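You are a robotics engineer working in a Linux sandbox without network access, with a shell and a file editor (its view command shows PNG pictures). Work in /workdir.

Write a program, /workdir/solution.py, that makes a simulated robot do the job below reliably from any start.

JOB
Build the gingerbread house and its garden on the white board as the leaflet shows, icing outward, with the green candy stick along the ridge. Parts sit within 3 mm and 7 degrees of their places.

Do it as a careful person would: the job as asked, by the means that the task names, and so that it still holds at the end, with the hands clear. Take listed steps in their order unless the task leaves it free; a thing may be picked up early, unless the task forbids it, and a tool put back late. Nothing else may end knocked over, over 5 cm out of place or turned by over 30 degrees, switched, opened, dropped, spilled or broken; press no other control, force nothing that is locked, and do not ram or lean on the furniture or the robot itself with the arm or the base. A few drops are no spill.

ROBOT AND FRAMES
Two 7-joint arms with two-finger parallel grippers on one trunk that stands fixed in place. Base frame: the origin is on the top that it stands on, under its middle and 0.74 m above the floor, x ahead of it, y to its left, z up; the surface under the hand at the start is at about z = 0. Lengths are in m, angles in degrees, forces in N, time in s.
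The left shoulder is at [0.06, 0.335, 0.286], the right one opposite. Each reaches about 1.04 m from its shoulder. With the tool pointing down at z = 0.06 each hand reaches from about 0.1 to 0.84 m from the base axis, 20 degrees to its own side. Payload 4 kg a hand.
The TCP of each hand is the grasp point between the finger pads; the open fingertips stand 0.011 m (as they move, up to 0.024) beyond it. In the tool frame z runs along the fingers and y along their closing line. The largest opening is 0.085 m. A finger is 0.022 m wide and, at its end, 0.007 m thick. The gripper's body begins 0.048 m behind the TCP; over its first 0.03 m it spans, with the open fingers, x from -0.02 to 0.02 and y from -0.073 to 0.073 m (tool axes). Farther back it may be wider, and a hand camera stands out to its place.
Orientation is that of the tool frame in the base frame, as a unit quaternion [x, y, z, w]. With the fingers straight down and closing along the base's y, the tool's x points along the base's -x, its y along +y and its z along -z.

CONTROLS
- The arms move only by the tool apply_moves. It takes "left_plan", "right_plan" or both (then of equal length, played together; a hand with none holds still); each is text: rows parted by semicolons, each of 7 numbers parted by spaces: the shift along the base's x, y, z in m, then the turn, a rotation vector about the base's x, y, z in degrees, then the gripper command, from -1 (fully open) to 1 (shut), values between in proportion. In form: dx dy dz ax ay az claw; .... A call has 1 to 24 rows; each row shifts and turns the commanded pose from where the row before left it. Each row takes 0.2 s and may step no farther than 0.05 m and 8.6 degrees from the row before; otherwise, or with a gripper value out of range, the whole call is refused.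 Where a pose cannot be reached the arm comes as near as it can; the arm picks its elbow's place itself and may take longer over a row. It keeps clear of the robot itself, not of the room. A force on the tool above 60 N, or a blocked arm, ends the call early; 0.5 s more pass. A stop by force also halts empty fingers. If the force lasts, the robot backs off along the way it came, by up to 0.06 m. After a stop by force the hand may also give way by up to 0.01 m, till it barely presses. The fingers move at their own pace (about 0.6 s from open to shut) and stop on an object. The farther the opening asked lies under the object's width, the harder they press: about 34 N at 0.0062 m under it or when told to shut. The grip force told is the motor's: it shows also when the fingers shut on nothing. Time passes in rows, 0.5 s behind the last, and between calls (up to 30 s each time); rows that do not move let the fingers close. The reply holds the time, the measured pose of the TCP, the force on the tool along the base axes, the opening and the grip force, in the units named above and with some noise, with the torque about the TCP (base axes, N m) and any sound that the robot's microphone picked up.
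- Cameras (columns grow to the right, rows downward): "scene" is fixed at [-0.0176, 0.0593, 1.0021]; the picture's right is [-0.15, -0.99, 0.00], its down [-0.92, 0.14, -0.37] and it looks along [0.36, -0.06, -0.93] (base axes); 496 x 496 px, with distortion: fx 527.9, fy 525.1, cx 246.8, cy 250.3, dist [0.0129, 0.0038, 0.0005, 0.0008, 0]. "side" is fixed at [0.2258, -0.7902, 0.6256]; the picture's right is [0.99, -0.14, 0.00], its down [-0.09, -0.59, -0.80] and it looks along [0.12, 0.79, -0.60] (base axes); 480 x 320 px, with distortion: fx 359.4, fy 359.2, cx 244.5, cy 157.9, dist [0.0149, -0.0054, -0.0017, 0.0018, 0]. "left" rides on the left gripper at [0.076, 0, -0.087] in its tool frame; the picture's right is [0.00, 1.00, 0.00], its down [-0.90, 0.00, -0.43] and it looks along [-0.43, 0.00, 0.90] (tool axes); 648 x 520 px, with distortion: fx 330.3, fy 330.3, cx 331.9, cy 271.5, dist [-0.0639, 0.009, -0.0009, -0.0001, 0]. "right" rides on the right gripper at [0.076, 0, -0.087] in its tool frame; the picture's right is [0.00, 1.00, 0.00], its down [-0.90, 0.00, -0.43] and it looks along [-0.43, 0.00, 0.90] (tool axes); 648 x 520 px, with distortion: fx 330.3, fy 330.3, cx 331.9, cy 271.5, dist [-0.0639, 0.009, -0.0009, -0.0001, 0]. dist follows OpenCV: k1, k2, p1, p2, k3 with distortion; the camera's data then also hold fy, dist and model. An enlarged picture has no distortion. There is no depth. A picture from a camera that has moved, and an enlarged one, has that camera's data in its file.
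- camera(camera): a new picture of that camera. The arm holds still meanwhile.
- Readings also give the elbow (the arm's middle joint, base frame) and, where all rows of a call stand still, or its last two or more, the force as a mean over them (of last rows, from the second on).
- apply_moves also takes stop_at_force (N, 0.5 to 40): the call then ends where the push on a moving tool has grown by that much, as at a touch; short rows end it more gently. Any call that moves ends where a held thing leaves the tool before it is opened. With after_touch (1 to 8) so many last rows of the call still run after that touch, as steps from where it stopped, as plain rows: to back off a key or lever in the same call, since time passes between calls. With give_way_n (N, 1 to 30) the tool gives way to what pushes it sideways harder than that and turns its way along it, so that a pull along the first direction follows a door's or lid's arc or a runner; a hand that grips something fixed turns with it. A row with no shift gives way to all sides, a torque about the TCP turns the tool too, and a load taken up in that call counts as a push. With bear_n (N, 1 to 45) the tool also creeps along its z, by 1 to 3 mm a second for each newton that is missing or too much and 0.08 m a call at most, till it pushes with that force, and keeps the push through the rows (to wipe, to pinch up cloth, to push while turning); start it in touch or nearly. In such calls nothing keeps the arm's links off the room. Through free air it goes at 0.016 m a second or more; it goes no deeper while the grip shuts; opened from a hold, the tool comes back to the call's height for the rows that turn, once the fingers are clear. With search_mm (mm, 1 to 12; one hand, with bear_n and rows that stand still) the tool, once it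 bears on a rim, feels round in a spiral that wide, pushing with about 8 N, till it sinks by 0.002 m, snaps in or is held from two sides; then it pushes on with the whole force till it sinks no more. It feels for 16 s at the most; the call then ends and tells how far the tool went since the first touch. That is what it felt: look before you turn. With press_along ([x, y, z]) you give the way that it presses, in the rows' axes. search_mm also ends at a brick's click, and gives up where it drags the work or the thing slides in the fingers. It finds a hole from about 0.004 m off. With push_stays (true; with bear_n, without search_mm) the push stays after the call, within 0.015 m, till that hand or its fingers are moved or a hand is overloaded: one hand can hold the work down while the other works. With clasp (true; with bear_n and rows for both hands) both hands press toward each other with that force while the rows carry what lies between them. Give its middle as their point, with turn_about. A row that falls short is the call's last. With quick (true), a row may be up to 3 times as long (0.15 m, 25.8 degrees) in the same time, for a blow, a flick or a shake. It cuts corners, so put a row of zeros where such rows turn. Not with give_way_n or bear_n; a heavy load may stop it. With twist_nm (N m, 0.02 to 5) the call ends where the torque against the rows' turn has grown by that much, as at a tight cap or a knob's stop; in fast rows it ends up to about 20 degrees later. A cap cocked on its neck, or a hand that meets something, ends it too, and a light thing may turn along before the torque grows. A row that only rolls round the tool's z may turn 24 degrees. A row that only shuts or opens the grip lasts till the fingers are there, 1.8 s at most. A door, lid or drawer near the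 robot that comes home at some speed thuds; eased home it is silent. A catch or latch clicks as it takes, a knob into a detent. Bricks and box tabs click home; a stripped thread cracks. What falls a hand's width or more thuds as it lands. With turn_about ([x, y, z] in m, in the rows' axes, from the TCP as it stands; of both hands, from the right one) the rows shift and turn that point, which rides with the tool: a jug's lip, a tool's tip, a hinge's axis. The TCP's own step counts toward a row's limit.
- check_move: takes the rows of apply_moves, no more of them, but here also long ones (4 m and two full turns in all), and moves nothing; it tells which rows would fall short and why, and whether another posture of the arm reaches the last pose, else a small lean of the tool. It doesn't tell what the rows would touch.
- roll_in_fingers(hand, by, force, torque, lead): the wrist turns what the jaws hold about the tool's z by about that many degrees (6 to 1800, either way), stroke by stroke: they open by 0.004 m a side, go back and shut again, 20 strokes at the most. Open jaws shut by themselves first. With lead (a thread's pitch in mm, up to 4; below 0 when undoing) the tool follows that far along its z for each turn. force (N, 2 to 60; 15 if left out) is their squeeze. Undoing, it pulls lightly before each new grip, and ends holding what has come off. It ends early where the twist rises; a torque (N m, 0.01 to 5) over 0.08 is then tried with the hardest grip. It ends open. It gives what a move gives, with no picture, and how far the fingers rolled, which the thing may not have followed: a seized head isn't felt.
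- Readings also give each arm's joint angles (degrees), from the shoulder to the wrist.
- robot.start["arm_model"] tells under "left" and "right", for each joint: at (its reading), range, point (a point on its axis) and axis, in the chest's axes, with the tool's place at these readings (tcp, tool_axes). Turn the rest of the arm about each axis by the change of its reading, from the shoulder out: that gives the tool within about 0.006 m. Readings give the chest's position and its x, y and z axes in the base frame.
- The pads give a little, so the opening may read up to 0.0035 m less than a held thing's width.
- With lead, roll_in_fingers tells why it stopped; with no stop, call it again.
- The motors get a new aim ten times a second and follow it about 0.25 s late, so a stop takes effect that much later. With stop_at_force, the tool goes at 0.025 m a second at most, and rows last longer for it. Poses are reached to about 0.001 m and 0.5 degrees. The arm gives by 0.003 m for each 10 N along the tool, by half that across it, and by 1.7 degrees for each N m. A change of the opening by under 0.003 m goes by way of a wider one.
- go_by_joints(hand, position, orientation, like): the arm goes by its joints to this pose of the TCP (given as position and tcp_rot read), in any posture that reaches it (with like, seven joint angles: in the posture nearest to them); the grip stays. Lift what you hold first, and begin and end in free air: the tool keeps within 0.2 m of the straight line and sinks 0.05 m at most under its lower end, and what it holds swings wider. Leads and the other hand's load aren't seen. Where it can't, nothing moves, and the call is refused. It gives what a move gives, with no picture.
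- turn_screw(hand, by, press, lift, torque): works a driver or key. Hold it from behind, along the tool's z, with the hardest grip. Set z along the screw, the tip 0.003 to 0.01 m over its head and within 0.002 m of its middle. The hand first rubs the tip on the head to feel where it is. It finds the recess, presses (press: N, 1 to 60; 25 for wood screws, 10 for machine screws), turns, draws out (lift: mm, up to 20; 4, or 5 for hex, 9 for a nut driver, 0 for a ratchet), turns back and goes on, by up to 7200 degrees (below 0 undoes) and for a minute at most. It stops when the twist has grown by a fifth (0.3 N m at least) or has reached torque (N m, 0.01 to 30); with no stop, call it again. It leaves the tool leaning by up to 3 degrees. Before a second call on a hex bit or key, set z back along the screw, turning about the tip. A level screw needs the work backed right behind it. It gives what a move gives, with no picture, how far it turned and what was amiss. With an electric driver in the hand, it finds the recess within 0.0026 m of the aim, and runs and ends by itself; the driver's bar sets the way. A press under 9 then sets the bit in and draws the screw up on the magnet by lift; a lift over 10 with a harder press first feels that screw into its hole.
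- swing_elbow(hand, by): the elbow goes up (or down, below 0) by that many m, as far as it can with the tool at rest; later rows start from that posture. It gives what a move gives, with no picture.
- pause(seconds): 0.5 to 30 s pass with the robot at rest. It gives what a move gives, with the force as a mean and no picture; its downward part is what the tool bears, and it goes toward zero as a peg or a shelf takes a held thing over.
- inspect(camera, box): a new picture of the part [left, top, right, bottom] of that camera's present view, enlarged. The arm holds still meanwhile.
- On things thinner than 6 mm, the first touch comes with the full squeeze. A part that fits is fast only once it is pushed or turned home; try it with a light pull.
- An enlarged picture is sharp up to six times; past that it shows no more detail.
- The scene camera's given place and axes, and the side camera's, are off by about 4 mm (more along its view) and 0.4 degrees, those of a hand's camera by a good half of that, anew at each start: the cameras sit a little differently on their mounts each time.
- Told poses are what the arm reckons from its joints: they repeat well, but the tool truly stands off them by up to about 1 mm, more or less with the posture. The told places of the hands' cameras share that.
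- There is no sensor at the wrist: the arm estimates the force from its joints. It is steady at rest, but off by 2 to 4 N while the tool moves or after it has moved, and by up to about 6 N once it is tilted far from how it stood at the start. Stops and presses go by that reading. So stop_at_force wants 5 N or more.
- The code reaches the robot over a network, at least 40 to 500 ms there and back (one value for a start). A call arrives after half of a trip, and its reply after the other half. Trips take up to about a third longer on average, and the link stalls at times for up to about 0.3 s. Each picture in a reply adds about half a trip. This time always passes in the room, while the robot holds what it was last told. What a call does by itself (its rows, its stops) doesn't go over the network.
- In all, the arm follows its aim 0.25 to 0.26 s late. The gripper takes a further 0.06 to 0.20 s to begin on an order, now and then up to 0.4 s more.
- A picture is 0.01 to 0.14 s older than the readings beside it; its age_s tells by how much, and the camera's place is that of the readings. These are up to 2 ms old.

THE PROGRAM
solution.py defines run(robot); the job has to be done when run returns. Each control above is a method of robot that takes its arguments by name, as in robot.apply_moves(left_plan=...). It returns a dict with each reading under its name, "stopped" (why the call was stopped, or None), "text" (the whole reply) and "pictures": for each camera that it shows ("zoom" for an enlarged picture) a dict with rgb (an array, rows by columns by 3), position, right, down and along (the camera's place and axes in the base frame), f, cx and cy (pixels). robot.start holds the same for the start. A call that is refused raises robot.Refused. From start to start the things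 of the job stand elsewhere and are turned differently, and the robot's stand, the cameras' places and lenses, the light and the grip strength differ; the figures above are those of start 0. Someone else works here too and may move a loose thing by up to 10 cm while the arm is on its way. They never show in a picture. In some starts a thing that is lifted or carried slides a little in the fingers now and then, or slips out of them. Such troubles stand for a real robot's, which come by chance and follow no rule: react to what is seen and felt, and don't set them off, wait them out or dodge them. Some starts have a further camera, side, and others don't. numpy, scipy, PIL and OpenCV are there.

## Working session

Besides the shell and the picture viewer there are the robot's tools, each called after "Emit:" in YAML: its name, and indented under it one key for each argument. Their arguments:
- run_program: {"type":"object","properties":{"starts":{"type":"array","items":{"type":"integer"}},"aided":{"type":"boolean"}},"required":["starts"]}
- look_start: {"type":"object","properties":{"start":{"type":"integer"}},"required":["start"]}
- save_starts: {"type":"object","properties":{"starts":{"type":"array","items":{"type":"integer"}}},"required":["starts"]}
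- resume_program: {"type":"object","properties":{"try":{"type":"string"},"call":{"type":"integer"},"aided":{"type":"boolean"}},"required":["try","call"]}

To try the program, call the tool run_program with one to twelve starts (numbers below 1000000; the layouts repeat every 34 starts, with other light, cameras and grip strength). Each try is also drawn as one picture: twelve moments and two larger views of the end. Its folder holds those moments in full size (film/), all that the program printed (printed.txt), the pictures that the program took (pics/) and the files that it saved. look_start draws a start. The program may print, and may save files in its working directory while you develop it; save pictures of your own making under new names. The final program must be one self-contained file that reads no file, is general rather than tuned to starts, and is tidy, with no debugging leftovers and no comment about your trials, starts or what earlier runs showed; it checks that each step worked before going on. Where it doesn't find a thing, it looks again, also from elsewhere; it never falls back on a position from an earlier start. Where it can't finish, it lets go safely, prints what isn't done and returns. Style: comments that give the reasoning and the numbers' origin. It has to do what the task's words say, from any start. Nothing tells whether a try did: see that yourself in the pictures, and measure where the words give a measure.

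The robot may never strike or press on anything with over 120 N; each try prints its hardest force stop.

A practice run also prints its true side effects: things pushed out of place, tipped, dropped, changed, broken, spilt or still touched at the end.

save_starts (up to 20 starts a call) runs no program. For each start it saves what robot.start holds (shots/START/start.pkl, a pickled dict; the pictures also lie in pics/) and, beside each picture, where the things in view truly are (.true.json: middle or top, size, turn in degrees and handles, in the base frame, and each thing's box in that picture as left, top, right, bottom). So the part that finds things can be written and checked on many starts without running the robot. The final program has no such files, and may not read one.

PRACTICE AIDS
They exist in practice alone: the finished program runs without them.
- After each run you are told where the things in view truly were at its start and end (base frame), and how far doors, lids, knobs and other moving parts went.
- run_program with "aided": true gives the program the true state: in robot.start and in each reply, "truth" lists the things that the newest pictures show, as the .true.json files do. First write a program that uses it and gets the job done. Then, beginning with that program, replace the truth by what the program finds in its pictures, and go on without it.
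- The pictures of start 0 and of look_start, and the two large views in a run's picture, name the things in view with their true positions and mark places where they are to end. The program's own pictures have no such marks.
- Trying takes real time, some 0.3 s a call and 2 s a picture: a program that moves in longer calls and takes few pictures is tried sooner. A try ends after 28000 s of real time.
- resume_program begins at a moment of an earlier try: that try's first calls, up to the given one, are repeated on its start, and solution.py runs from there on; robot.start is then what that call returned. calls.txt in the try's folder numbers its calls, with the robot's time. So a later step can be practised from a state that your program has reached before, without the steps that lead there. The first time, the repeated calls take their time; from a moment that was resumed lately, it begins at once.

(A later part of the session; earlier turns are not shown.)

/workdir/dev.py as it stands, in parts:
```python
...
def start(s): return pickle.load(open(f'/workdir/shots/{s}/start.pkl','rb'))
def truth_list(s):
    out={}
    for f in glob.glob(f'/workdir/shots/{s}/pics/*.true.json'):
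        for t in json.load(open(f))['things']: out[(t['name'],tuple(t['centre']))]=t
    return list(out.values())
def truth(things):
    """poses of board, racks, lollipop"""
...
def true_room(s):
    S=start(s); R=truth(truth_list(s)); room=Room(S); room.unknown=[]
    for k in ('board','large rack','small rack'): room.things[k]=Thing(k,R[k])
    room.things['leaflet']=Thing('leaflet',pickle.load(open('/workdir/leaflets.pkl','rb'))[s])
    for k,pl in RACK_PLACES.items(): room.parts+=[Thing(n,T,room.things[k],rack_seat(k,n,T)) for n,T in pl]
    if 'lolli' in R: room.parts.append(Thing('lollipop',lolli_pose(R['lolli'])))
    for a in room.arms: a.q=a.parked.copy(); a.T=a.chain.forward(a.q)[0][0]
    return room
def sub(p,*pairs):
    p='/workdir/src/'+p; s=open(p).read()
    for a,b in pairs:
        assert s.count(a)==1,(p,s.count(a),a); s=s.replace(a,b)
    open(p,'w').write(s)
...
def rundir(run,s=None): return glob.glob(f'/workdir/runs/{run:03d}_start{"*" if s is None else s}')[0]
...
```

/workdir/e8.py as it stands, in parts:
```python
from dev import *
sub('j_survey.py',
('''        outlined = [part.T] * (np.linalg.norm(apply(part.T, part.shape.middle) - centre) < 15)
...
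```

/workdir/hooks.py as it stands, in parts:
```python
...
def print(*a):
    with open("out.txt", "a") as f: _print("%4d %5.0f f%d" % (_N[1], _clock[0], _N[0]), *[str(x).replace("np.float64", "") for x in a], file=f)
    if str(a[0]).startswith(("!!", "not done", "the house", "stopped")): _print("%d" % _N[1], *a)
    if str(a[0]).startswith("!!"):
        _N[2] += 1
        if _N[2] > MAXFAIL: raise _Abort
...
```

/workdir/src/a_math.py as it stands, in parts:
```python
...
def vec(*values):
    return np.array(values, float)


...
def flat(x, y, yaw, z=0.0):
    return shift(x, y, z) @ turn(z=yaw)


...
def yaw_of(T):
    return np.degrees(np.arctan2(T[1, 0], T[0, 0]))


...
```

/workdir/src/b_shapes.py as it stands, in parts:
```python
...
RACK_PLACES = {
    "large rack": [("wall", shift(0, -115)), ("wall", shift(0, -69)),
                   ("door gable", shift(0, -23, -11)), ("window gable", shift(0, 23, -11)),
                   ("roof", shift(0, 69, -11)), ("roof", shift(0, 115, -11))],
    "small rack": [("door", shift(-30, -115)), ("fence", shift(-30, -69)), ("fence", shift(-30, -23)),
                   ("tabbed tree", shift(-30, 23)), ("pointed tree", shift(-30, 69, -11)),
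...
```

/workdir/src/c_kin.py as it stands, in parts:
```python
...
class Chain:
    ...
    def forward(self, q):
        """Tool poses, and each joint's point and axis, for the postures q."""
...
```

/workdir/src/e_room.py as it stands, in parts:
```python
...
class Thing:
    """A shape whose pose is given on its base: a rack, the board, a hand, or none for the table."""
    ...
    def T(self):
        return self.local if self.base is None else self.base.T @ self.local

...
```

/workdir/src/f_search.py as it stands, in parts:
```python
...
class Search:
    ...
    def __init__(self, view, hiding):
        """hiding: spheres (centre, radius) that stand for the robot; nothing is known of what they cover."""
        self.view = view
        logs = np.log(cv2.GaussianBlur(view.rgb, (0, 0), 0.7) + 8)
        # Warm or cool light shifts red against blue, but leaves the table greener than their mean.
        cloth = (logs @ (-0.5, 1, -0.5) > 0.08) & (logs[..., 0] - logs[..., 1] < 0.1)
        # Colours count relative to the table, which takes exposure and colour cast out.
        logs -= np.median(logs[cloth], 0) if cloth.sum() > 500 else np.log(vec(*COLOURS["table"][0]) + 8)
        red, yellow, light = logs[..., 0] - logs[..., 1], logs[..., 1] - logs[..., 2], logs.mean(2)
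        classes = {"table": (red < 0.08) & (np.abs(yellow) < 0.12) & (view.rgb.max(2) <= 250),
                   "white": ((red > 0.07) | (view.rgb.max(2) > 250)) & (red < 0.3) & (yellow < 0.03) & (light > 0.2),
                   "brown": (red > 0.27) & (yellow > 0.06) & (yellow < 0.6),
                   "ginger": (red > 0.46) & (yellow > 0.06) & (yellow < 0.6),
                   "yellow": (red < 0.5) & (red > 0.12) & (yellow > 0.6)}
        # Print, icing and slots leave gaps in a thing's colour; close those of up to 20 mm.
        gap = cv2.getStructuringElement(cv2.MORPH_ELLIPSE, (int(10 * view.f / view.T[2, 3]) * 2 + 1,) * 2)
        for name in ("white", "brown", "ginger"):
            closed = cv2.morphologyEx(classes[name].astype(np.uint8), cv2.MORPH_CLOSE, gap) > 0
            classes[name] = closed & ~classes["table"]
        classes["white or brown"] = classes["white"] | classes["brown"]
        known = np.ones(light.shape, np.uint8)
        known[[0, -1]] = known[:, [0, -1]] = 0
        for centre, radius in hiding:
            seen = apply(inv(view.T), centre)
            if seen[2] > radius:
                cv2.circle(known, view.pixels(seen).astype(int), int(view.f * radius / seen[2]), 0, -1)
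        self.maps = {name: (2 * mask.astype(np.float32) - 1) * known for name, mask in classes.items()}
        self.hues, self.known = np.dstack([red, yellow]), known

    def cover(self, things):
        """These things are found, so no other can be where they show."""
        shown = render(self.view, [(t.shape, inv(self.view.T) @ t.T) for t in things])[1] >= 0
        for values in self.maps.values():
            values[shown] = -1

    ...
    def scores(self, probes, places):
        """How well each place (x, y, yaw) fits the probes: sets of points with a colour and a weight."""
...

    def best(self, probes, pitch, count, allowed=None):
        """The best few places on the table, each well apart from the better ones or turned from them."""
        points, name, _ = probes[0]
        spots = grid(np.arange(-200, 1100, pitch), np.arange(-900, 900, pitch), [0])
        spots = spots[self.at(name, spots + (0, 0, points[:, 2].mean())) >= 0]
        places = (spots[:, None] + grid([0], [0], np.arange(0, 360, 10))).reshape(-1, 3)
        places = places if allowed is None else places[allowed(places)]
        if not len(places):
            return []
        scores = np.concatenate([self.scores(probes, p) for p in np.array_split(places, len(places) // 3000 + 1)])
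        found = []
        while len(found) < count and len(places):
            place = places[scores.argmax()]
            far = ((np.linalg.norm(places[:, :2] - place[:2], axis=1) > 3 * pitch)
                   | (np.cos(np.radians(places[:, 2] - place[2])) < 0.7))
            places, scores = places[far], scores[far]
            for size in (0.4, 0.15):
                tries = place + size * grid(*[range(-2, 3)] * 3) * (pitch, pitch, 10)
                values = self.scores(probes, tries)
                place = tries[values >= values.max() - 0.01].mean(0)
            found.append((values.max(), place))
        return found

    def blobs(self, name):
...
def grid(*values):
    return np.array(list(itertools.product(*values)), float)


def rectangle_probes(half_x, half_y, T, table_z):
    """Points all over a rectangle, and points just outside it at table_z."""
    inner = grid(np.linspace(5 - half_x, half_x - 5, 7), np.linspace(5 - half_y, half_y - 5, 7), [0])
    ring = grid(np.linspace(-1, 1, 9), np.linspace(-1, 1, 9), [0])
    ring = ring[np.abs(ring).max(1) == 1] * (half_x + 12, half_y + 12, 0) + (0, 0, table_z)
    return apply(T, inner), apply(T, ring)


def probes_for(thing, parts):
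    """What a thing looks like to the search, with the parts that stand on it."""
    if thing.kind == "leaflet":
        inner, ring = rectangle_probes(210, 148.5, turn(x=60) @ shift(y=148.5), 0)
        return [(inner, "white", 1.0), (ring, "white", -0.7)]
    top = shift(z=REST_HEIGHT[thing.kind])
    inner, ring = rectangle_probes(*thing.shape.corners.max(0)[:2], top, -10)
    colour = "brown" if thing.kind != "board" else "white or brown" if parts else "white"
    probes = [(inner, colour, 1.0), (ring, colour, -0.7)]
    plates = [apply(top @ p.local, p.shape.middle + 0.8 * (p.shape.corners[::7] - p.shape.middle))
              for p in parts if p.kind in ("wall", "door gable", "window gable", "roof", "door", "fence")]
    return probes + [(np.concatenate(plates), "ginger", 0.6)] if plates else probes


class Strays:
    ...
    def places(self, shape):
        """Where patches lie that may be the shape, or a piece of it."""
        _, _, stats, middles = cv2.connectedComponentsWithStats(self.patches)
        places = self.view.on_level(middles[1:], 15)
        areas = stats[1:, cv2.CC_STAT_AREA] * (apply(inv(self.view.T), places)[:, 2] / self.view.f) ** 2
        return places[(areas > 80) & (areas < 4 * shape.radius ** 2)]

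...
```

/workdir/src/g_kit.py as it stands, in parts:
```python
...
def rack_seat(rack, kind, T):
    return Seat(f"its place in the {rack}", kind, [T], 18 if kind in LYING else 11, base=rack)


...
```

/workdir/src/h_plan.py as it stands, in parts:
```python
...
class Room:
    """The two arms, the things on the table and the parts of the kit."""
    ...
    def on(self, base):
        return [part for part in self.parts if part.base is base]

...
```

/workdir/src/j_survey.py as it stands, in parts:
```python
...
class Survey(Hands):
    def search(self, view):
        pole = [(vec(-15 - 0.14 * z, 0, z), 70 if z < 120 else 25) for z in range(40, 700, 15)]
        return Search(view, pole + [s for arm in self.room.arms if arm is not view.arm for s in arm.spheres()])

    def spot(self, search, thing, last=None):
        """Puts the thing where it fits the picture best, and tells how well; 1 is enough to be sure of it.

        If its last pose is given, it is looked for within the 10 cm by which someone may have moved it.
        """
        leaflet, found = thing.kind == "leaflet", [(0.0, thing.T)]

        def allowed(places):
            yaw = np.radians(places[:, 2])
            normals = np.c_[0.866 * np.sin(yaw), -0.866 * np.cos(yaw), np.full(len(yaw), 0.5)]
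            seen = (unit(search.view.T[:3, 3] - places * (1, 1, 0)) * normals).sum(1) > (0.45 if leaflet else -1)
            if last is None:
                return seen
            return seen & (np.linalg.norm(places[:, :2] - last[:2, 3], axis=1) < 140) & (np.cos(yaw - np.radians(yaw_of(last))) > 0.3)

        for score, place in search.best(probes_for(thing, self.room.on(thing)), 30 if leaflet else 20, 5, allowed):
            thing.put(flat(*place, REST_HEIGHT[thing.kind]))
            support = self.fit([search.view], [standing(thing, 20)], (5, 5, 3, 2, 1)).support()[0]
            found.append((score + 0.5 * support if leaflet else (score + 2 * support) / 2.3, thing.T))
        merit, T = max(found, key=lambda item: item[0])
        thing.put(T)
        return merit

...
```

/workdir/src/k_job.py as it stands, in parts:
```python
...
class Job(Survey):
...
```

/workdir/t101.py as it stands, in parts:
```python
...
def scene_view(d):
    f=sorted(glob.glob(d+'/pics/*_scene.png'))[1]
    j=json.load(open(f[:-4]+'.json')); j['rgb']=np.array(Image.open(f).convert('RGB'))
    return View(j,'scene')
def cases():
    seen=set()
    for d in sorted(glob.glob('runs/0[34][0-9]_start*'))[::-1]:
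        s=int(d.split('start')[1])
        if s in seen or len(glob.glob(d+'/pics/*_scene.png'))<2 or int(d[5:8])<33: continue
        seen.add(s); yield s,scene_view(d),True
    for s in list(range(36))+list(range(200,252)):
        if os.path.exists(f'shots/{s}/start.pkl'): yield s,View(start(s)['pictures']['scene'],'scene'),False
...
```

```bash
cd /workdir && export OMP_NUM_THREADS=1 && cat > t104.py <<'E'
from t101 import *
import builtins
part=int(sys.argv[1]); P=builtins.print; print=lambda *a:None
for i,(s,v,parked) in enumerate(cases()):
    if i%2!=part or (len(sys.argv)>2 and not parked): continue
    H=Job.__new__(Job); H.room=room=Room(start(s%34) if parked else start(s))
    if parked:
        for a in room.arms: a.q=a.parked.copy(); a.T=a.chain.forward(a.q)[0][0]
    R=truth(truth_list(s%34)); away=flat(5000,0,0); t=time.time()
    for kind in ("board", "large rack", "small rack", "leaflet"):
        room.things[kind] = thing = Thing(kind, away)
        room.parts += [Thing(p, T, thing, rack_seat(kind, p, T)) for p, T in RACK_PLACES.get(kind, [])]
    S=H.search(v); out=[]
    for k,th in room.things.items():
        m=H.spot(S,th)
        if m>=1: S.cover([th]+room.on(th))
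        ok=k=='leaflet' or np.linalg.norm((th.T-R[k])[:2,3])<25
        out.append('%.2f%s'%(m,('' if ok else 'X')+('*' if m<1 else '')))
    P(s,'P' if parked else 's',*out,th.T[:2,3].round(),round(yaw_of(th.T)),'%.1fs'%(time.time()-t),flush=True)
E
python t104.py 0 p > a.txt & python t104.py 1 p > b.txt; wait; cat a.txt b.txt | grep '[*X]'; tail -2 a.txt
python - <<'P'
from dev import sub
sub('f_search.py',("""        \"\"\"The best few places on the table, each well apart from the better ones or turned from them.\"\"\"
""","""        \"\"\"The best few places on the table, each well apart from the better ones or turned from them.

        Between the points of the grid, the right place scores no better than a half hidden wrong one; so many
        more are refined than are asked for.
        \"\"\"
"""),("while len(found) < count and len(places):","while len(found) < 8 * count and len(places):"),
("""            found.append((values.max(), place))
        return found
""","""            found.append((values.max(), place))
        return sorted(found, key=lambda item: -item[0])[:count]
"""))
P
echo NEW; python t104.py 0 > a.txt & python t104.py 1 > b.txt; wait; cat a.txt b.txt | grep '[*X]'; tail -2 a.txt; cat a.txt b.txt | wc -l
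```

```text
392 P 1.30 1.19 1.28 0.56* [573. -70.] -90 3.5s
341 P 1.30 1.18 0.63X* 1.40 [ 525. -155.] -87 3.6s
113 P 0.55X* 1.21 1.29 1.42 [487. -20.] -87 3.4s
333 P 1.30 1.22 0.61* 1.37 [515. -45.] -100 3.7s
122 P 1.30 1.28 1.34 0.90* [620.  41.] -90 3.8s
132 P 1.30 1.24 1.31 0.89* [ 542. -163.] -82 3.9s
398 P 0.64X* 1.22 0.83X* 0.68* [ 569. -328.] -90 3.7s
355 P 1.30 1.18 1.40 0.86* [558.   9.] -91 3.5s
330 P 0.68X* 1.19 1.14 1.34 [ 514. -300.] -90 3.7s
104 P 1.30 1.30 1.34 1.36 [537.  76.] -96 3.9s
111 P 1.30 1.20 1.29 1.42 [553.  89.] -86 3.3s
NEW
392 P 1.30 1.19 1.28 0.56* [573. -70.] -90 4.5s
341 P 1.30 1.18 0.63X* 1.40 [ 525. -155.] -87 4.5s
333 P 1.30 1.22 0.61* 1.37 [515. -45.] -100 4.8s
122 P 1.30 1.28 1.34 0.90* [620.  41.] -90 4.3s
132 P 1.30 1.24 1.31 0.89* [ 542. -163.] -82 4.5s
1 s 1.30 1.21 1.33 0.84* [ 534. -214.] -87 5.0s
5 s 1.30 1.20 1.26 0.99* [526. -19.] -96 5.0s
11 s 1.30 1.22 1.17 0.75* [484. -20.] -86 5.0s
13 s 1.24 1.15 0.91* 0.45* [ 617. -255.] -89 4.9s
15 s 1.30 1.20 1.33 0.86* [568. -97.] -91 4.7s
17 s 1.30 1.20 1.27 0.51* [ 764. -117.] 170 4.9s
21 s 1.28 1.18 1.42 0.64* [ 583. -148.] -83 4.8s
23 s 1.30 1.25 1.31 0.65* [520. 184.] -99 4.7s
25 s 1.29 1.22 1.31 0.80* [499.  55.] -94 5.2s
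27 s 1.30 1.10 1.47 0.86* [542.  42.] -101 4.9s
29 s 1.30 1.13 1.31 0.93* [554. -10.] -90 4.6s
31 s 1.30 1.24 1.31 0.80* [565.  68.] -95 4.8s
33 s 1.30 1.15 1.33 0.75* [ 485. -104.] -90 5.4s
201 s 1.25 1.16 1.23 0.78* [530.  78.] -94 4.8s
209 s 1.30 1.30 1.23 0.82* [544. -20.] -96 5.0s
213 s 1.30 1.03 1.22 0.74* [757. 174.] 19 5.4s
215 s 1.30 1.27 1.31 0.44* [ 784. -655.] -90 4.8s
217 s 1.30 1.15 0.98* 1.21 [ 538. -233.] -90 4.7s
219 s 1.30 1.20 1.42 0.64* [568. 103.] -92 5.0s
221 s 1.26 1.15 1.24 0.46* [534. -61.] -87 5.0s
225 s 1.28 1.29 1.45 0.84* [ 542. -140.] -85 5.0s
229 s 1.30 1.23 1.43 0.54* [504.  35.] -94 4.9s
239 s 1.30 0.90* 1.34 0.72* [ 535. -116.] -87 5.8s
241 s 1.30 1.10 1.34 0.79* [539.  -1.] -86 5.5s
243 s 1.28 1.25 1.33 0.57* [527. -11.] -96 5.0s
245 s 1.30 0.89* 1.22 1.16 [528. 170.] -2 4.7s
249 s 1.30 1.27 1.29 0.61* [531. -32.] -88 4.8s
398 P 1.30 1.22 0.83X* 0.84* [ 507. -309.] -88 4.9s
355 P 1.30 1.18 1.40 0.86* [558.   9.] -91 4.3s
330 P 0.68X* 1.19 1.14 1.34 [ 514. -300.] -90 4.5s
2 s 1.30 1.12 1.22 0.98* [524.  81.] -96 4.7s
4 s 1.30 1.28 1.21 0.65* [ 542. -148.] -86 4.9s
6 s 1.30 1.28 1.35 0.48* [666. 202.] -152 4.7s
8 s 1.30 1.28 1.21 0.87* [562. -28.] -89 4.4s
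10 s 1.30 1.13 1.26 0.76* [561.  96.] -93 4.5s
12 s 1.30 1.30 1.38 0.77* [509.  35.] -89 5.1s
16 s 1.30 0.62* 1.30 1.03 [ -89. -151.] 88 5.3s
18 s 1.30 1.19 1.24 0.88* [514. -70.] -89 4.5s
20 s 1.17 1.07 1.42 0.68* [576.  45.] -89 4.7s
22 s 1.30 1.22 1.28 0.64* [471. -99.] -91 4.9s
28 s 1.17 0.69X* 1.46 1.42 [ 509. -121.] -98 4.4s
32 s 1.30 0.85* 1.30 0.84* [568. 121.] -89 5.3s
34 s 1.30 1.07 1.35 0.91* [541. -96.] -85 5.2s
202 s 1.30 1.08 1.28 0.83* [565. 117.] -89 4.9s
204 s 1.30 1.28 1.27 0.95* [542. -40.] -85 4.8s
206 s 1.30 1.15 0.75X* 1.12 [539.  74.] -97 5.4s
208 s 1.10 1.21 1.19 0.70* [ 555. -193.] -86 5.2s
212 s 1.30 1.19 1.42 0.74* [571.  31.] -90 5.1s
216 s 1.30 1.23 1.45 0.87* [500.  51.] -89 5.2s
220 s 1.30 1.16 1.25 0.69* [-125. -175.] 90 5.3s
222 s 1.30 1.14 1.27 0.63* [524.  -2.] -90 4.7s
224 s 1.30 1.28 1.36 0.66* [577.  55.] -90 5.0s
226 s 1.30 1.05 1.29 0.49* [ 452. -110.] -82 4.5s
228 s 1.25 1.23 0.84X* 0.78* [ 525. -303.] -90 5.2s
232 s 1.30 1.23 1.01 0.49* [ 551. -150.] -97 4.7s
234 s 1.30 1.22 1.33 0.92* [ 543. -111.] -82 4.9s
236 s 1.18 1.12 1.34 0.94* [558. 118.] -90 5.0s
242 s 1.20 1.07 0.82X* 0.97* [ 547. -196.] -87 5.2s
244 s 1.30 1.21 1.27 0.50* [ 522. -712.] -90 4.9s
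246 s 1.30 1.17 1.18 0.50* [560.  68.] -89 4.9s
250 s 1.30 1.18 1.36 0.57* [662.  -9.] 0 5.3s
249 s 1.30 1.27 1.29 0.61* [531. -32.] -88 4.8s
251 s 1.30 1.21 1.17 1.25 [ 541. -235.] -89 4.7s
131
```

```bash
cd /workdir && export OMP_NUM_THREADS=1 && python - <<'P'
from dev import sub
sub('f_search.py',("""        # Print, icing and slots leave gaps in a thing's colour; close those of up to 20 mm.
        gap = cv2.getStructuringElement(cv2.MORPH_ELLIPSE, (int(10 * view.f / view.T[2, 3]) * 2 + 1,) * 2)
        for name in ("white", "brown", "ginger"):
""","""        # Icing and slots leave gaps of up to 20 mm in a thing's colour, and the leaflet's drawings of up to 70.
        for name, size in (("white", 70), ("brown", 20), ("ginger", 20)):
            gap = cv2.getStructuringElement(cv2.MORPH_ELLIPSE, (int(size / 2 * view.f / view.T[2, 3]) * 2 + 1,) * 2)
"""))
P
python t104.py 0 > a.txt & python t104.py 1 > b.txt; wait; cat a.txt b.txt | grep '[*X]'; tail -2 a.txt; cat a.txt b.txt | grep P | awk '{printf "%s:%s ", $1,$6}'
```

```text
341 P 1.30 1.18 0.63X* 1.46 [ 525. -155.] -87 5.3s
333 P 1.30 1.22 0.61* 1.41 [515. -45.] -100 5.6s
11 s 1.30 1.22 1.17 0.88* [484. -20.] -86 6.7s
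13 s 1.26 1.15 0.91* 0.88* [ 558. -235.] -89 6.3s
17 s 1.30 1.20 1.27 0.76* [ 665. -100.] 168 6.5s
31 s 1.30 1.24 1.31 0.91* [560.  13.] -95 5.8s
33 s 1.30 1.15 1.33 0.85* [ 485. -141.] -90 6.1s
201 s 1.25 1.16 1.23 0.90* [530.  78.] -94 5.7s
209 s 1.30 1.30 1.23 0.98* [544. -20.] -96 5.6s
215 s 1.30 1.27 1.31 0.92* [485. -21.] -87 5.3s
217 s 1.30 1.15 0.98* 1.31 [ 538. -233.] -90 5.6s
221 s 1.27 1.15 1.24 0.58* [533. -61.] -87 6.3s
239 s 1.30 0.90* 1.34 0.82* [ 552. -160.] -93 6.5s
241 s 1.30 1.10 1.34 0.75* [539.  -1.] -86 6.1s
243 s 1.28 1.25 1.33 0.81* [527. -11.] -96 5.5s
245 s 1.30 0.89* 1.22 0.97* [600. 168.] -2 5.4s
398 P 1.30 1.22 0.83X* 1.42 [ 524. -308.] -90 4.8s
330 P 0.58X* 1.19 1.14 1.33 [ 514. -300.] -90 5.8s
325 P 0.66X* 1.25 1.29 1.48 [526. -11.] -88 6.0s
8 s 1.30 1.28 1.21 0.98* [563. -73.] -89 5.8s
10 s 1.30 1.13 1.26 0.86* [561.  96.] -93 5.9s
12 s 1.30 1.30 1.38 0.83* [509.  35.] -89 6.6s
16 s 1.30 0.62* 1.30 1.09 [ -89. -151.] 88 6.6s
20 s 1.18 1.07 1.42 0.76* [576.  45.] -89 5.9s
22 s 1.30 1.22 1.28 0.76* [471. -99.] -91 6.0s
28 s 1.17 0.69X* 1.46 1.50 [ 509. -121.] -98 6.1s
32 s 1.30 0.85* 1.30 0.89* [568. 121.] -89 6.6s
202 s 1.29 1.08 1.28 0.97* [565. 117.] -89 5.6s
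206 s 1.30 1.15 0.75X* 1.18 [539.  74.] -97 6.1s
208 s 1.11 1.21 1.19 0.93* [ 555. -193.] -86 5.8s
214 s 1.30 1.12 1.16 0.99* [545. 125.] -91 5.3s
216 s 1.30 1.23 1.45 0.54* [534. 107.] -104 5.5s
220 s 1.30 1.16 1.25 0.93* [ -63. -138.] 91 6.1s
224 s 1.30 1.28 1.36 0.88* [577.  55.] -90 6.4s
228 s 1.25 1.23 0.84X* 0.98* [ 525. -303.] -90 6.1s
232 s 1.30 1.23 1.01 0.98* [ 498. -132.] -97 5.7s
236 s 1.19 1.12 1.34 0.98* [558. 118.] -90 5.6s
242 s 0.70X* 1.07 0.82X* 0.94* [ 554. -199.] -87 5.5s
244 s 1.30 1.21 1.27 0.93* [522.  50.] -90 5.3s
250 s 1.30 1.18 1.36 0.78* [501. -32.] -89 5.9s
249 s 1.30 1.27 1.29 1.23 [484. -21.] -87 5.7s
251 s 1.30 1.21 1.17 1.35 [ 541. -235.] -89 5.4s
405:1.50 399:1.50 397:1.43 392:1.50 389:1.48 380:1.50 362:1.48 356:1.11 352:1.49 346:1.50 341:1.46 113:1.50 333:1.41 319:1.35 313:1.42 306:1.36 122:1.29 132:1.40 123:1.48 116:1.46 104:1.44 111:1.48 403:1.48 398:1.42 396:1.46 390:1.07 386:1.48 377:1.48 358:1.50 355:1.37 350:1.48 343:1.19 330:1.33 107:1.43 325:1.48 315:1.38 310:1.37 130:1.46 135:1.33 128:1.50 119:1.39 110:1.50 102:1.35 
```

```bash
cd /workdir && export OMP_NUM_THREADS=1 && cat > t105.py <<'E'
from t101 import *
ims=[]
for r,s,kind in ((38,325,'board'),(38,330,'board'),(39,341,'small rack'),(38,333,'small rack'),(40,398,'small rack')):
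    v=scene_view(rundir(r,s)); H=Job.__new__(Job); H.room=room=true_room(s%34)
    S=H.search(v); th=room.things[kind]; T0=th.T.copy()
    if kind=='board': room.parts=[]
    pr=probes_for(th,room.on(th))
    tr=np.array([*T0[:2,3],yaw_of(T0)])+grid(range(-20,21,4),range(-20,21,4),range(-6,7,2))
    sc=S.scores(pr,tr)
    print(s,kind,T0[:2,3].round(),round(yaw_of(T0)),sc.max().round(2),tr[sc.argmax()].round(),[(round(a,2),b.round()) for a,b in S.best(pr,20,5)])
    m=(S.maps['white' if kind=='board' else 'brown']*100+128).astype(np.uint8)
    im=np.dstack([m,m,m]); im[S.maps['table']>0]=(0,160,0)
    ims.append(cv2.resize(np.vstack([v.rgb[:,:,::-1].astype(np.uint8),im]),None,fx=.56,fy=.56,interpolation=cv2.INTER_AREA))
cv2.imwrite('m.png',np.hstack(ims))
E
python t105.py
```

```text
325 board [ 371. -112.] -77 1.0 [ 367. -112.  -77.] [(np.float32(0.67), array([623.,  79.,  95.])), (np.float32(0.67), array([623.,  79., 275.])), (np.float32(0.67), array([649., 115.,   6.])), (np.float32(0.67), array([649., 115., 186.])), (np.float32(0.63), array([770.,  97.,  94.]))]
330 board [ 376. -239.] -84 0.06 [ 356. -247.  -90.] [(np.float32(0.67), array([ 653., -391.,   85.])), (np.float32(0.67), array([ 653., -391.,  265.])), (np.float32(0.65), array([ 675., -170.,   10.])), (np.float32(0.65), array([ 675., -170.,  190.])), (np.float32(0.63), array([ 648., -203.,   97.]))]
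341 small rack [ 312. -358.] -93 0.66 [ 316. -350.  -91.] [(np.float32(1.38), array([352., 240., 266.])), (np.float32(1.32), array([354., 238.,  85.])), (np.float32(1.03), array([404., 245., 272.])), (np.float32(0.99), array([347., 245., 124.])), (np.float32(0.99), array([351., 202., 256.]))]
333 small rack [ 301. -277.] -68 0.45 [ 301. -269.  -70.] [(np.float32(1.47), array([379., 288.,  84.])), (np.float32(1.45), array([380., 288., 264.])), (np.float32(0.99), array([372., 292., 299.])), (np.float32(0.97), array([375., 283., 123.])), (np.float32(0.95), array([395., 319.,  62.]))]
398 small rack [ 232. -495.] -86 0.82 [ 236. -503.  -88.] [(np.float32(1.6), array([252.,  22., 261.])), (np.float32(1.54), array([252.,  23.,  81.])), (np.float32(1.2), array([248.,   2., 256.])), (np.float32(0.94), array([162.,  37.,  82.])), (np.float32(0.75), array([252.,  39., 110.]))]
```

View /workdir/m.png

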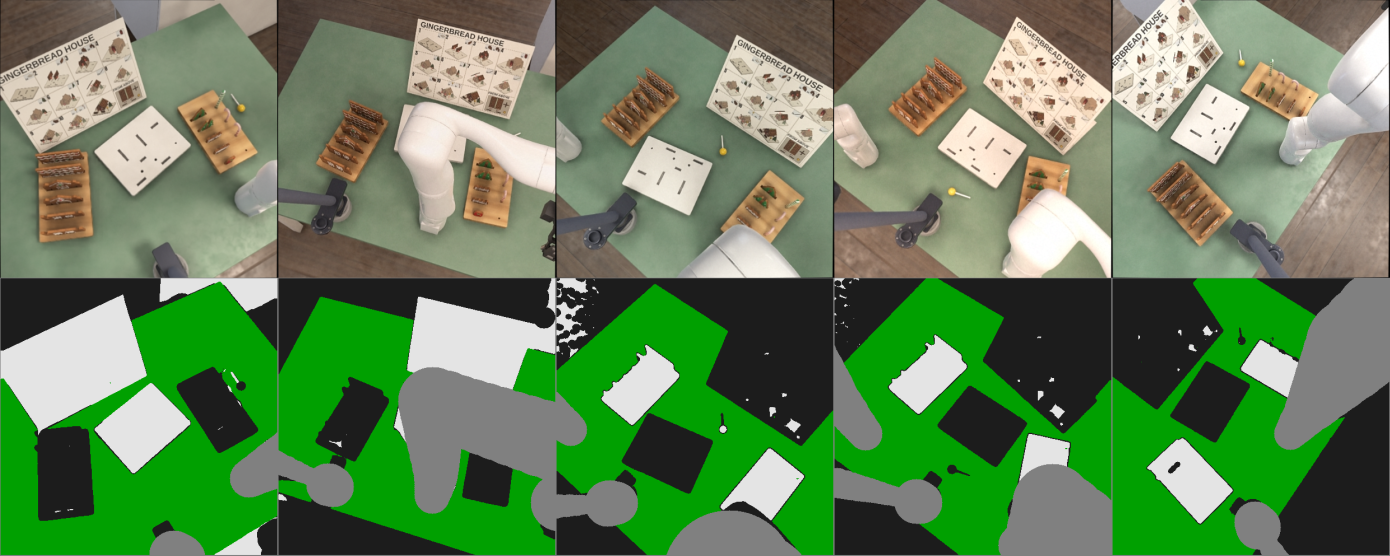

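```bash
cd /workdir && export OMP_NUM_THREADS=1 && python - <<'P'
from dev import sub
sub('f_search.py',("""    def best(self, probes, pitch, count, allowed=None):
        \"\"\"The best few places on the table, each well apart from the better ones or turned from them.

        Between the points of the grid, the right place scores no better than a half hidden wrong one; so many
        more are refined than are asked for.
        \"\"\"
        points, name, _ = probes[0]
""","""    def best(self, thing, parts, allowed):
        \"\"\"The five best allowed places for a thing, each well apart from the better ones or turned from them.\"\"\"
        pitch = 30 if thing.kind == "leaflet" else 20
        probes, rough = probes_for(thing, parts, 0), probes_for(thing, parts, pitch / 2)
        points, name, _ = probes[0]
"""),("        places = places if allowed is None else places[allowed(places)]\n","        places = places[allowed(places)]\n"),
("np.concatenate([self.scores(probes, p) for p in","np.concatenate([self.scores(rough, p) for p in"),
("while len(found) < 8 * count and len(places):","while len(found) < 25 and len(places):"),
("key=lambda item: -item[0])[:count]","key=lambda item: -item[0])[:5]"),
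("""def rectangle_probes(half_x, half_y, T, table_z):
    \"\"\"Points all over a rectangle, and points just outside it at table_z.\"\"\"
    inner = grid(np.linspace(5 - half_x, half_x - 5, 7), np.linspace(5 - half_y, half_y - 5, 7), [0])
    ring = grid(np.linspace(-1, 1, 9), np.linspace(-1, 1, 9), [0])
    ring = ring[np.abs(ring).max(1) == 1] * (half_x + 12, half_y + 12, 0) + (0, 0, table_z)
""","""def rectangle_probes(half, slack, T, table_z):
    \"\"\"Points all over a rectangle, and points just outside it at table_z; all keep slack more off its edges.\"\"\"
    inner, ring = (grid(np.linspace(-1, 1, count), np.linspace(-1, 1, count), [0]) for count in (7, 9))
    inner = inner * (*half - 5 - slack, 0)
    ring = ring[np.abs(ring).max(1) == 1] * (*half + 12 + slack, 0) + (0, 0, table_z)
"""),
("def probes_for(thing, parts):","def probes_for(thing, parts, slack):"),
("rectangle_probes(210, 148.5, turn","rectangle_probes(vec(210, 148.5), slack, turn"),
("rectangle_probes(*thing.shape.corners.max(0)[:2], top, -10)","rectangle_probes(thing.shape.corners.max(0)[:2], slack, top, -10)"))
sub('j_survey.py',("search.best(probes_for(thing, self.room.on(thing)), 30 if leaflet else 20, 5, allowed)","search.best(thing, self.room.on(thing), allowed)"))
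P
python t104.py 0 > a.txt & python t104.py 1 > b.txt; wait; cat a.txt b.txt | grep '[*X]'; tail -2 a.txt; cat a.txt b.txt | grep P | awk '{printf "%s:%s ", $1,$6}'
```

```text
341 P 1.30 1.18 0.91* 1.46 [ 525. -155.] -87 5.2s
333 P 1.30 1.22 0.61* 1.41 [515. -45.] -100 5.2s
11 s 1.30 1.22 1.17 0.88* [484. -20.] -86 6.2s
13 s 1.26 1.15 0.91* 0.94* [ 558. -235.] -89 6.1s
17 s 1.30 1.20 1.27 0.76* [ 665. -100.] 168 5.3s
31 s 1.30 1.24 1.31 0.99* [565.  68.] -95 4.1s
201 s 1.30 1.16 1.25 0.90* [530.  78.] -94 5.1s
209 s 1.30 1.30 1.24 0.98* [544. -20.] -96 5.4s
215 s 1.30 1.27 1.31 0.92* [485. -21.] -87 5.0s
217 s 1.30 1.15 0.98* 1.31 [ 538. -233.] -90 5.2s
221 s 1.27 1.15 1.24 0.58* [534. -61.] -87 3.9s
239 s 1.30 0.90* 1.34 1.07 [ 535. -167.] -88 4.4s
241 s 1.30 1.10 1.34 0.87* [539.  -1.] -86 4.5s
243 s 1.28 1.25 1.40 0.81* [527. -11.] -96 4.2s
245 s 1.30 0.90* 1.29 1.28 [528. 170.] -2 3.9s
330 P 0.58X* 1.20 1.13 1.33 [ 514. -300.] -90 5.7s
6 s 1.30 1.28 1.35 0.95* [526.  33.] -90 5.3s
10 s 1.30 1.13 1.27 0.88* [561.  96.] -93 5.5s
12 s 1.30 1.30 1.38 0.83* [509.  35.] -89 5.9s
16 s 1.30 0.62* 1.30 1.07 [ -89. -151.] 88 5.2s
20 s 1.18 1.07 1.42 0.76* [576.  45.] -89 5.5s
22 s 1.30 1.22 1.28 0.76* [471. -99.] -91 5.9s
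28 s 1.17 0.84* 1.46 1.50 [ 509. -121.] -98 3.6s
32 s 1.30 0.85* 1.32 0.89* [568. 121.] -89 4.6s
202 s 1.29 1.08 1.28 0.97* [565. 117.] -89 5.2s
208 s 1.11 1.21 1.19 0.95* [ 555. -193.] -86 5.2s
216 s 1.30 1.24 1.45 0.92* [501. -11.] -89 5.6s
220 s 1.30 1.16 1.25 0.93* [ -63. -138.] 91 5.7s
224 s 1.30 1.28 1.36 0.86* [577.  55.] -90 4.2s
228 s 1.25 1.23 1.21 0.98* [ 525. -303.] -90 3.9s
232 s 1.30 1.24 1.01 0.98* [ 498. -132.] -97 4.0s
236 s 1.19 1.06 1.34 0.98* [558. 118.] -90 4.2s
244 s 1.30 1.21 1.27 0.93* [522.  50.] -90 4.0s
250 s 1.30 1.18 1.36 0.95* [500.  35.] -89 4.2s
249 s 1.30 1.28 1.29 1.23 [484. -21.] -87 4.1s
251 s 1.30 1.21 1.14 1.35 [ 541. -235.] -89 3.7s
405:1.50 399:1.50 397:1.43 392:1.50 389:1.48 380:1.50 362:1.48 356:1.11 352:1.49 346:1.50 341:1.46 113:1.50 333:1.41 319:1.35 313:1.40 306:1.36 122:1.39 132:1.40 123:1.48 116:1.46 104:1.44 111:1.48 403:1.48 398:1.42 396:1.46 390:1.07 386:1.48 377:1.48 358:1.50 355:1.37 350:1.48 343:1.19 330:1.33 107:1.43 325:1.48 315:1.38 310:1.37 130:1.46 135:1.34 128:1.50 119:1.39 110:1.50 102:1.35 
```

```bash
cd /workdir && export OMP_NUM_THREADS=1 && python - <<'E'
import cv2,numpy as np,glob
ims=[]
for s in (377,389,396):
    fs=sorted(f for f in glob.glob(f'runs/040_start{s}/pics/*.png') if 'left' in f or 'right' in f)[-2:]
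    ims.append(np.vstack([cv2.resize(cv2.imread(f)[20:400,90:560],None,fx=.98,fy=.98) for f in fs]))
cv2.imwrite('m.png',np.hstack(ims))
E
for x in "389 12 16" "389 47 51" "396 5 9" "396 29 34" "390 19 21" "405 39 42"; do set -- $x; echo "=== $1"; awk -v a=$2 -v b=$3 '$1>=a*10 && $1<b*10' runs/040_start$1/out.txt | grep -v "refit\|tries" | cut -c1-170; done
```

```text
=== 389
 121   210 f42   line [0 0 0] [1.  0.  0.2]
 123   214 f42  in 0.1 [-0.8 -0.6 -0.1  0.1 -0.2 -0.1]
 123   214 f43  held 1.0 148 0.5 0.2 False
 126   217 f45  verify 1 [-0.3  0.1  0.  -0.1 -0.   0.1]
 126   217 f45  verify 1 [-0.3  0.1  0.  -0.1 -0.   0.1]
 126   217 f45 plan door 5.1 [('leave', 'left', 'a slot of the small rack'), ('take', 'left', 'a slot of the small rack'), ('leave', 'left', 'door')] 32 [ 0.  0. -1.] [ 0
 137   246 f48  at [ 0.4 -0.2  0.5  0.  -0.3 -0. ]
 138   247 f48  grip 32.0 30.4 31.6 1.9
 142   255 f49 !! door: it slipped out of the fingers
 149   269 f49 over board 0.98 0.98 [5. 1.]
 149   269 f49 over large rack 0.89 0.89 [4. 0.]
 149   269 f49 over small rack 0.83 0.84 [3. 0.]
 149   269 f49 over leaflet 1.0 0.64 [53.  0.]
 150   269 f49  strays [((0.9), array([ 228., -252.,   15.])), ((1.1), array([ 398., -603.,   15.])), (1.2, array([ 223., -274.,   74.]))]
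 159   292 f151  made out door 0.92 [ 224. -260.   26.] [-0.01  1.    0.03]
 159   292 f151 plan door 23.3 [('leave', 'left', 'the table'), ('take', 'left', 'the table'), ('leave', 'left', 'a slot of the board'), ('take', 'left', 'a slot of the b
=== 389
 470   862 f276  at [-0.2  0.1 -0.5 -0.   0.1 -0.1]
 471   863 f276  grip 26.0 20.0 24.0 12.7
 476   870 f277   fingers [  0.99 187.86]
 476   870 f282  measured [-0.5  0.   1.1 -0.  -0.5  0.1]
 476   870 f282 plan lollipop 0.2 [('leave', 'left', 'lollipop')] 24.0 [-0.7   0.   -0.71] [-2. -0. 64.]
 479   876 f285  held 0.99 208 0.5 0.8 False
 485   886 f291  crossed [ 0.5  0.8 -0.6 -1.6  0.  -0.9]
 486   890 f291 !! lollipop: it slipped out of the fingers
 493   901 f291 over board 0.9 0.9 [5. 1.]
 493   901 f291 over large rack 1.0 1.0 [4. 1.]
 493   901 f291 over small rack 1.0 1.0 [4. 0.]
 493   901 f291 over leaflet 1.0 0.65 [53.  0.]
 494   901 f292 lollipop [ 306. -121.   34.] 0.02 [-0.01 -0.03 -1.  ] [ 0.4  0.2  0.2 -1.5  0.7 -0.1] [  0.84 177.26]
 494   901 f292  strays [((0.5), array([ 311., -124.,   15.])), (1.2, array([ 297., -107.,   70.])), (0, array([ 306., -120.,   61.]))]
 501   919 f318  made out lollipop 1.03 [ 297. -107.    8.] [-0.02  0.06  1.  ]
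 504   928 f320 review [('wall', (1.0), 39), ('wall', (1.0), 48), ('door g', (1.0), 30), ('window', (0.0), 0), ('roof', (1.0), 368), ('roof', (0.92), 180), ('door', (0.96
 507   933 f322 review [('wall', (1.0), 61), ('wall', (1.0), 21), ('door g', (1.0), 25), ('window', (1.0), 38), ('roof', (0.68), 152), ('roof', (0.99), 321), ('door', (0.
=== 396
  50   127 f17  in -0.6 [-0.1  0.5  0.7  0.3  0.2 -0.1]
  50   127 f18  held 0.95 190 0.6 0.3 False
  53   131 f20  verify 1 [-0.1  0.1 -0.  -0.   0.1  0. ]
  53   131 f20  verify 1 [-0.1  0.1 -0.  -0.   0.1  0. ]
  53   131 f20 plan right wall 1.1 [('leave', 'right', 'right wall')] 6.6 [ 0.  0. -1.] [ 0.  0. 40.]
  59   143 f23  at [-0.1  0.6 -1.1  0.2 -0.1 -0.1]
  60   144 f23  grip 6.6 6.2 6.7 4.6
  64   153 f25  held 0.98 183 1.7 0.3 True
  64   153 f25 !! right wall: it has slid in the fingers
  68   157 f26   fingers [  0.95 170.81]
  68   157 f31  measured [-0.6  0.8  1.3 -1.5 -0.1  0.1]
  68   157 f31 plan right wall 0.2 [('leave', 'right', 'right wall')] 6.7 [ 0.   -0.03 -1.  ] [-0. -0. 42.]
  71   163 f34  held 0.98 183 0.4 0.3 False
  76   170 f34   line [0 0 0] [ 0.9  0.1 -0.4]
  78   172 f34  in 6.9 [-0.4 -0.2 -6.9  0.1 -0.2  0.1]
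  78   172 f35  held 0.87 181 2.8 0.4 False
  80   175 f35 !! right wall: it didn't go in
  84   179 f36   fingers [  0.94 161.9 ]
  84   179 f41  measured [-0.3  0.2 -3.8 -0.1  0.  -0. ]
  84   179 f41 plan right wall 0.2 [('leave', 'right', 'right wall')] 6.7 [ 0.   -0.03 -1.  ] [-0. -1. 38.]
  87   184 f44  held 0.96 182 0.4 0.3 False
=== 396
 292   580 f124  verify 3 [-0.6  0.1  0.1  0.5 -0.9  0.2]
 292   580 f124 plan candy stick 1.3 [('leave', 'right', 'candy stick')] 11 [-0.71  0.   -0.71] [ 3.  0. 81.]
 301   604 f127  at [ 0.1  0.4  0.2 -0.  -0.1 -0.2]
 302   606 f127  grip 11.0 5.0 10.7 25.7
 305   612 f127 !! candy stick: it slipped out of the fingers
 310   620 f127 over board 0.96 0.96 [4. 1.]
 310   620 f127 over large rack 1.0 1.0 [6. 1.]
 310   620 f127 over small rack 0.9 0.9 [5. 0.]
 310   620 f127 over leaflet 0.98 1.0 [2. 0.]
 311   620 f127  strays [((0.9), array([ 347., -296.,   15.])), (2.5, array([ 369., -262.,   30.]))]
 318   640 f149  made out stick 0.97 [ 345. -218.   28.] [-0.47  0.88 -0.01]
 318   640 f149 plan candy stick 3.8 [('leave', 'right', 'candy stick')] 11 [-0.94  0.   -0.34] [-1.  0. 78.]
 325   660 f152  at [-0.4  0.3  0.3 -0.1 -0.  -0.1]
 326   662 f152  grip 11.0 5.0 10.7 25.8
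 332   673 f153   fingers [  0.94 176.44]
 332   673 f158  measured [ 1.2  0.   0.6 -0.1 -0.  -0.2]
 332   673 f158 plan candy stick 0.7 [('leave', 'right', 'candy stick')] 10.7 [-0.94 -0.   -0.34] [ 1. -0. 77.]
 336   682 f160  held 0.96 140 0.6 2.4 False
=== 390
 192   425 f71  verify 1 [-0.1 -0.2 -0.   0.   0.1 -0.2]
 192   425 f71  verify 1 [-0.1 -0.2 -0.   0.   0.1 -0.2]
 192   425 f71 plan left roof 1.1 [('leave', 'left', 'left roof')] 6.6 [-0.26  0.   -0.97] [-2.  0. 67.]
 198   440 f74  at [-0.3  0.1 -0.2  0.2 -0.3 -0. ]
 199   441 f74  grip 6.6 6.2 6.8 3.3
 203   451 f74 !! left roof: the left arm fell short
 209   465 f74 over board 0.9 0.91 [1. 1.]
 209   465 f74 over large rack 0.95 0.95 [4. 1.]
 209   465 f74 over small rack 0.97 0.97 [5. 0.]
 209   465 f74 over leaflet 0.47 0.45 [83.  4.]
 209   465 f74 plan left roof 1.9 [('leave', 'left', 'left roof')] 6.8 [-0.26 -0.   -0.96] [-3. -0. 67.]
=== 405
 392   687 f156  at [-0.7 -0.9  0.2  0.2 -0.3 -0.3]
 393   689 f156  grip 26.0 20.0 24.1 15.9
 398   697 f157   fingers [  0.99 141.63]
 398   697 f162  measured [ 0.1 -0.1  0.5 -0.3 -0.1  0.4]
 398   697 f162 plan lollipop 0.4 [('leave', 'right', 'lollipop')] 24.1 [-0.97 -0.01 -0.25] [-5. -0. 66.]
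 401   704 f165  held 0.89 154 1.5 0.6 False
 407   716 f171  crossed [ 0.9  0.3 -1.  -8.7 -0.7  2.7]
 407   716 f171 !! lollipop: it has shifted too far in the fingers
 413   731 f171 over board 0.92 0.92 [2. 1.]
 413   731 f171 over large rack 1.0 1.0 [2. 0.]
 413   731 f171 over small rack 1.0 1.0 [3. 0.]
 413   731 f171 over leaflet 1.0 1.0 [1. 0.]
 413   731 f171 plan lollipop 0.9 [('leave', 'right', 'lollipop')] 24.1 [-0.96 -0.16 -0.24] [-5. -2. 65.]
 417   746 f174  held 0.82 162 0.8 2.2 False
```

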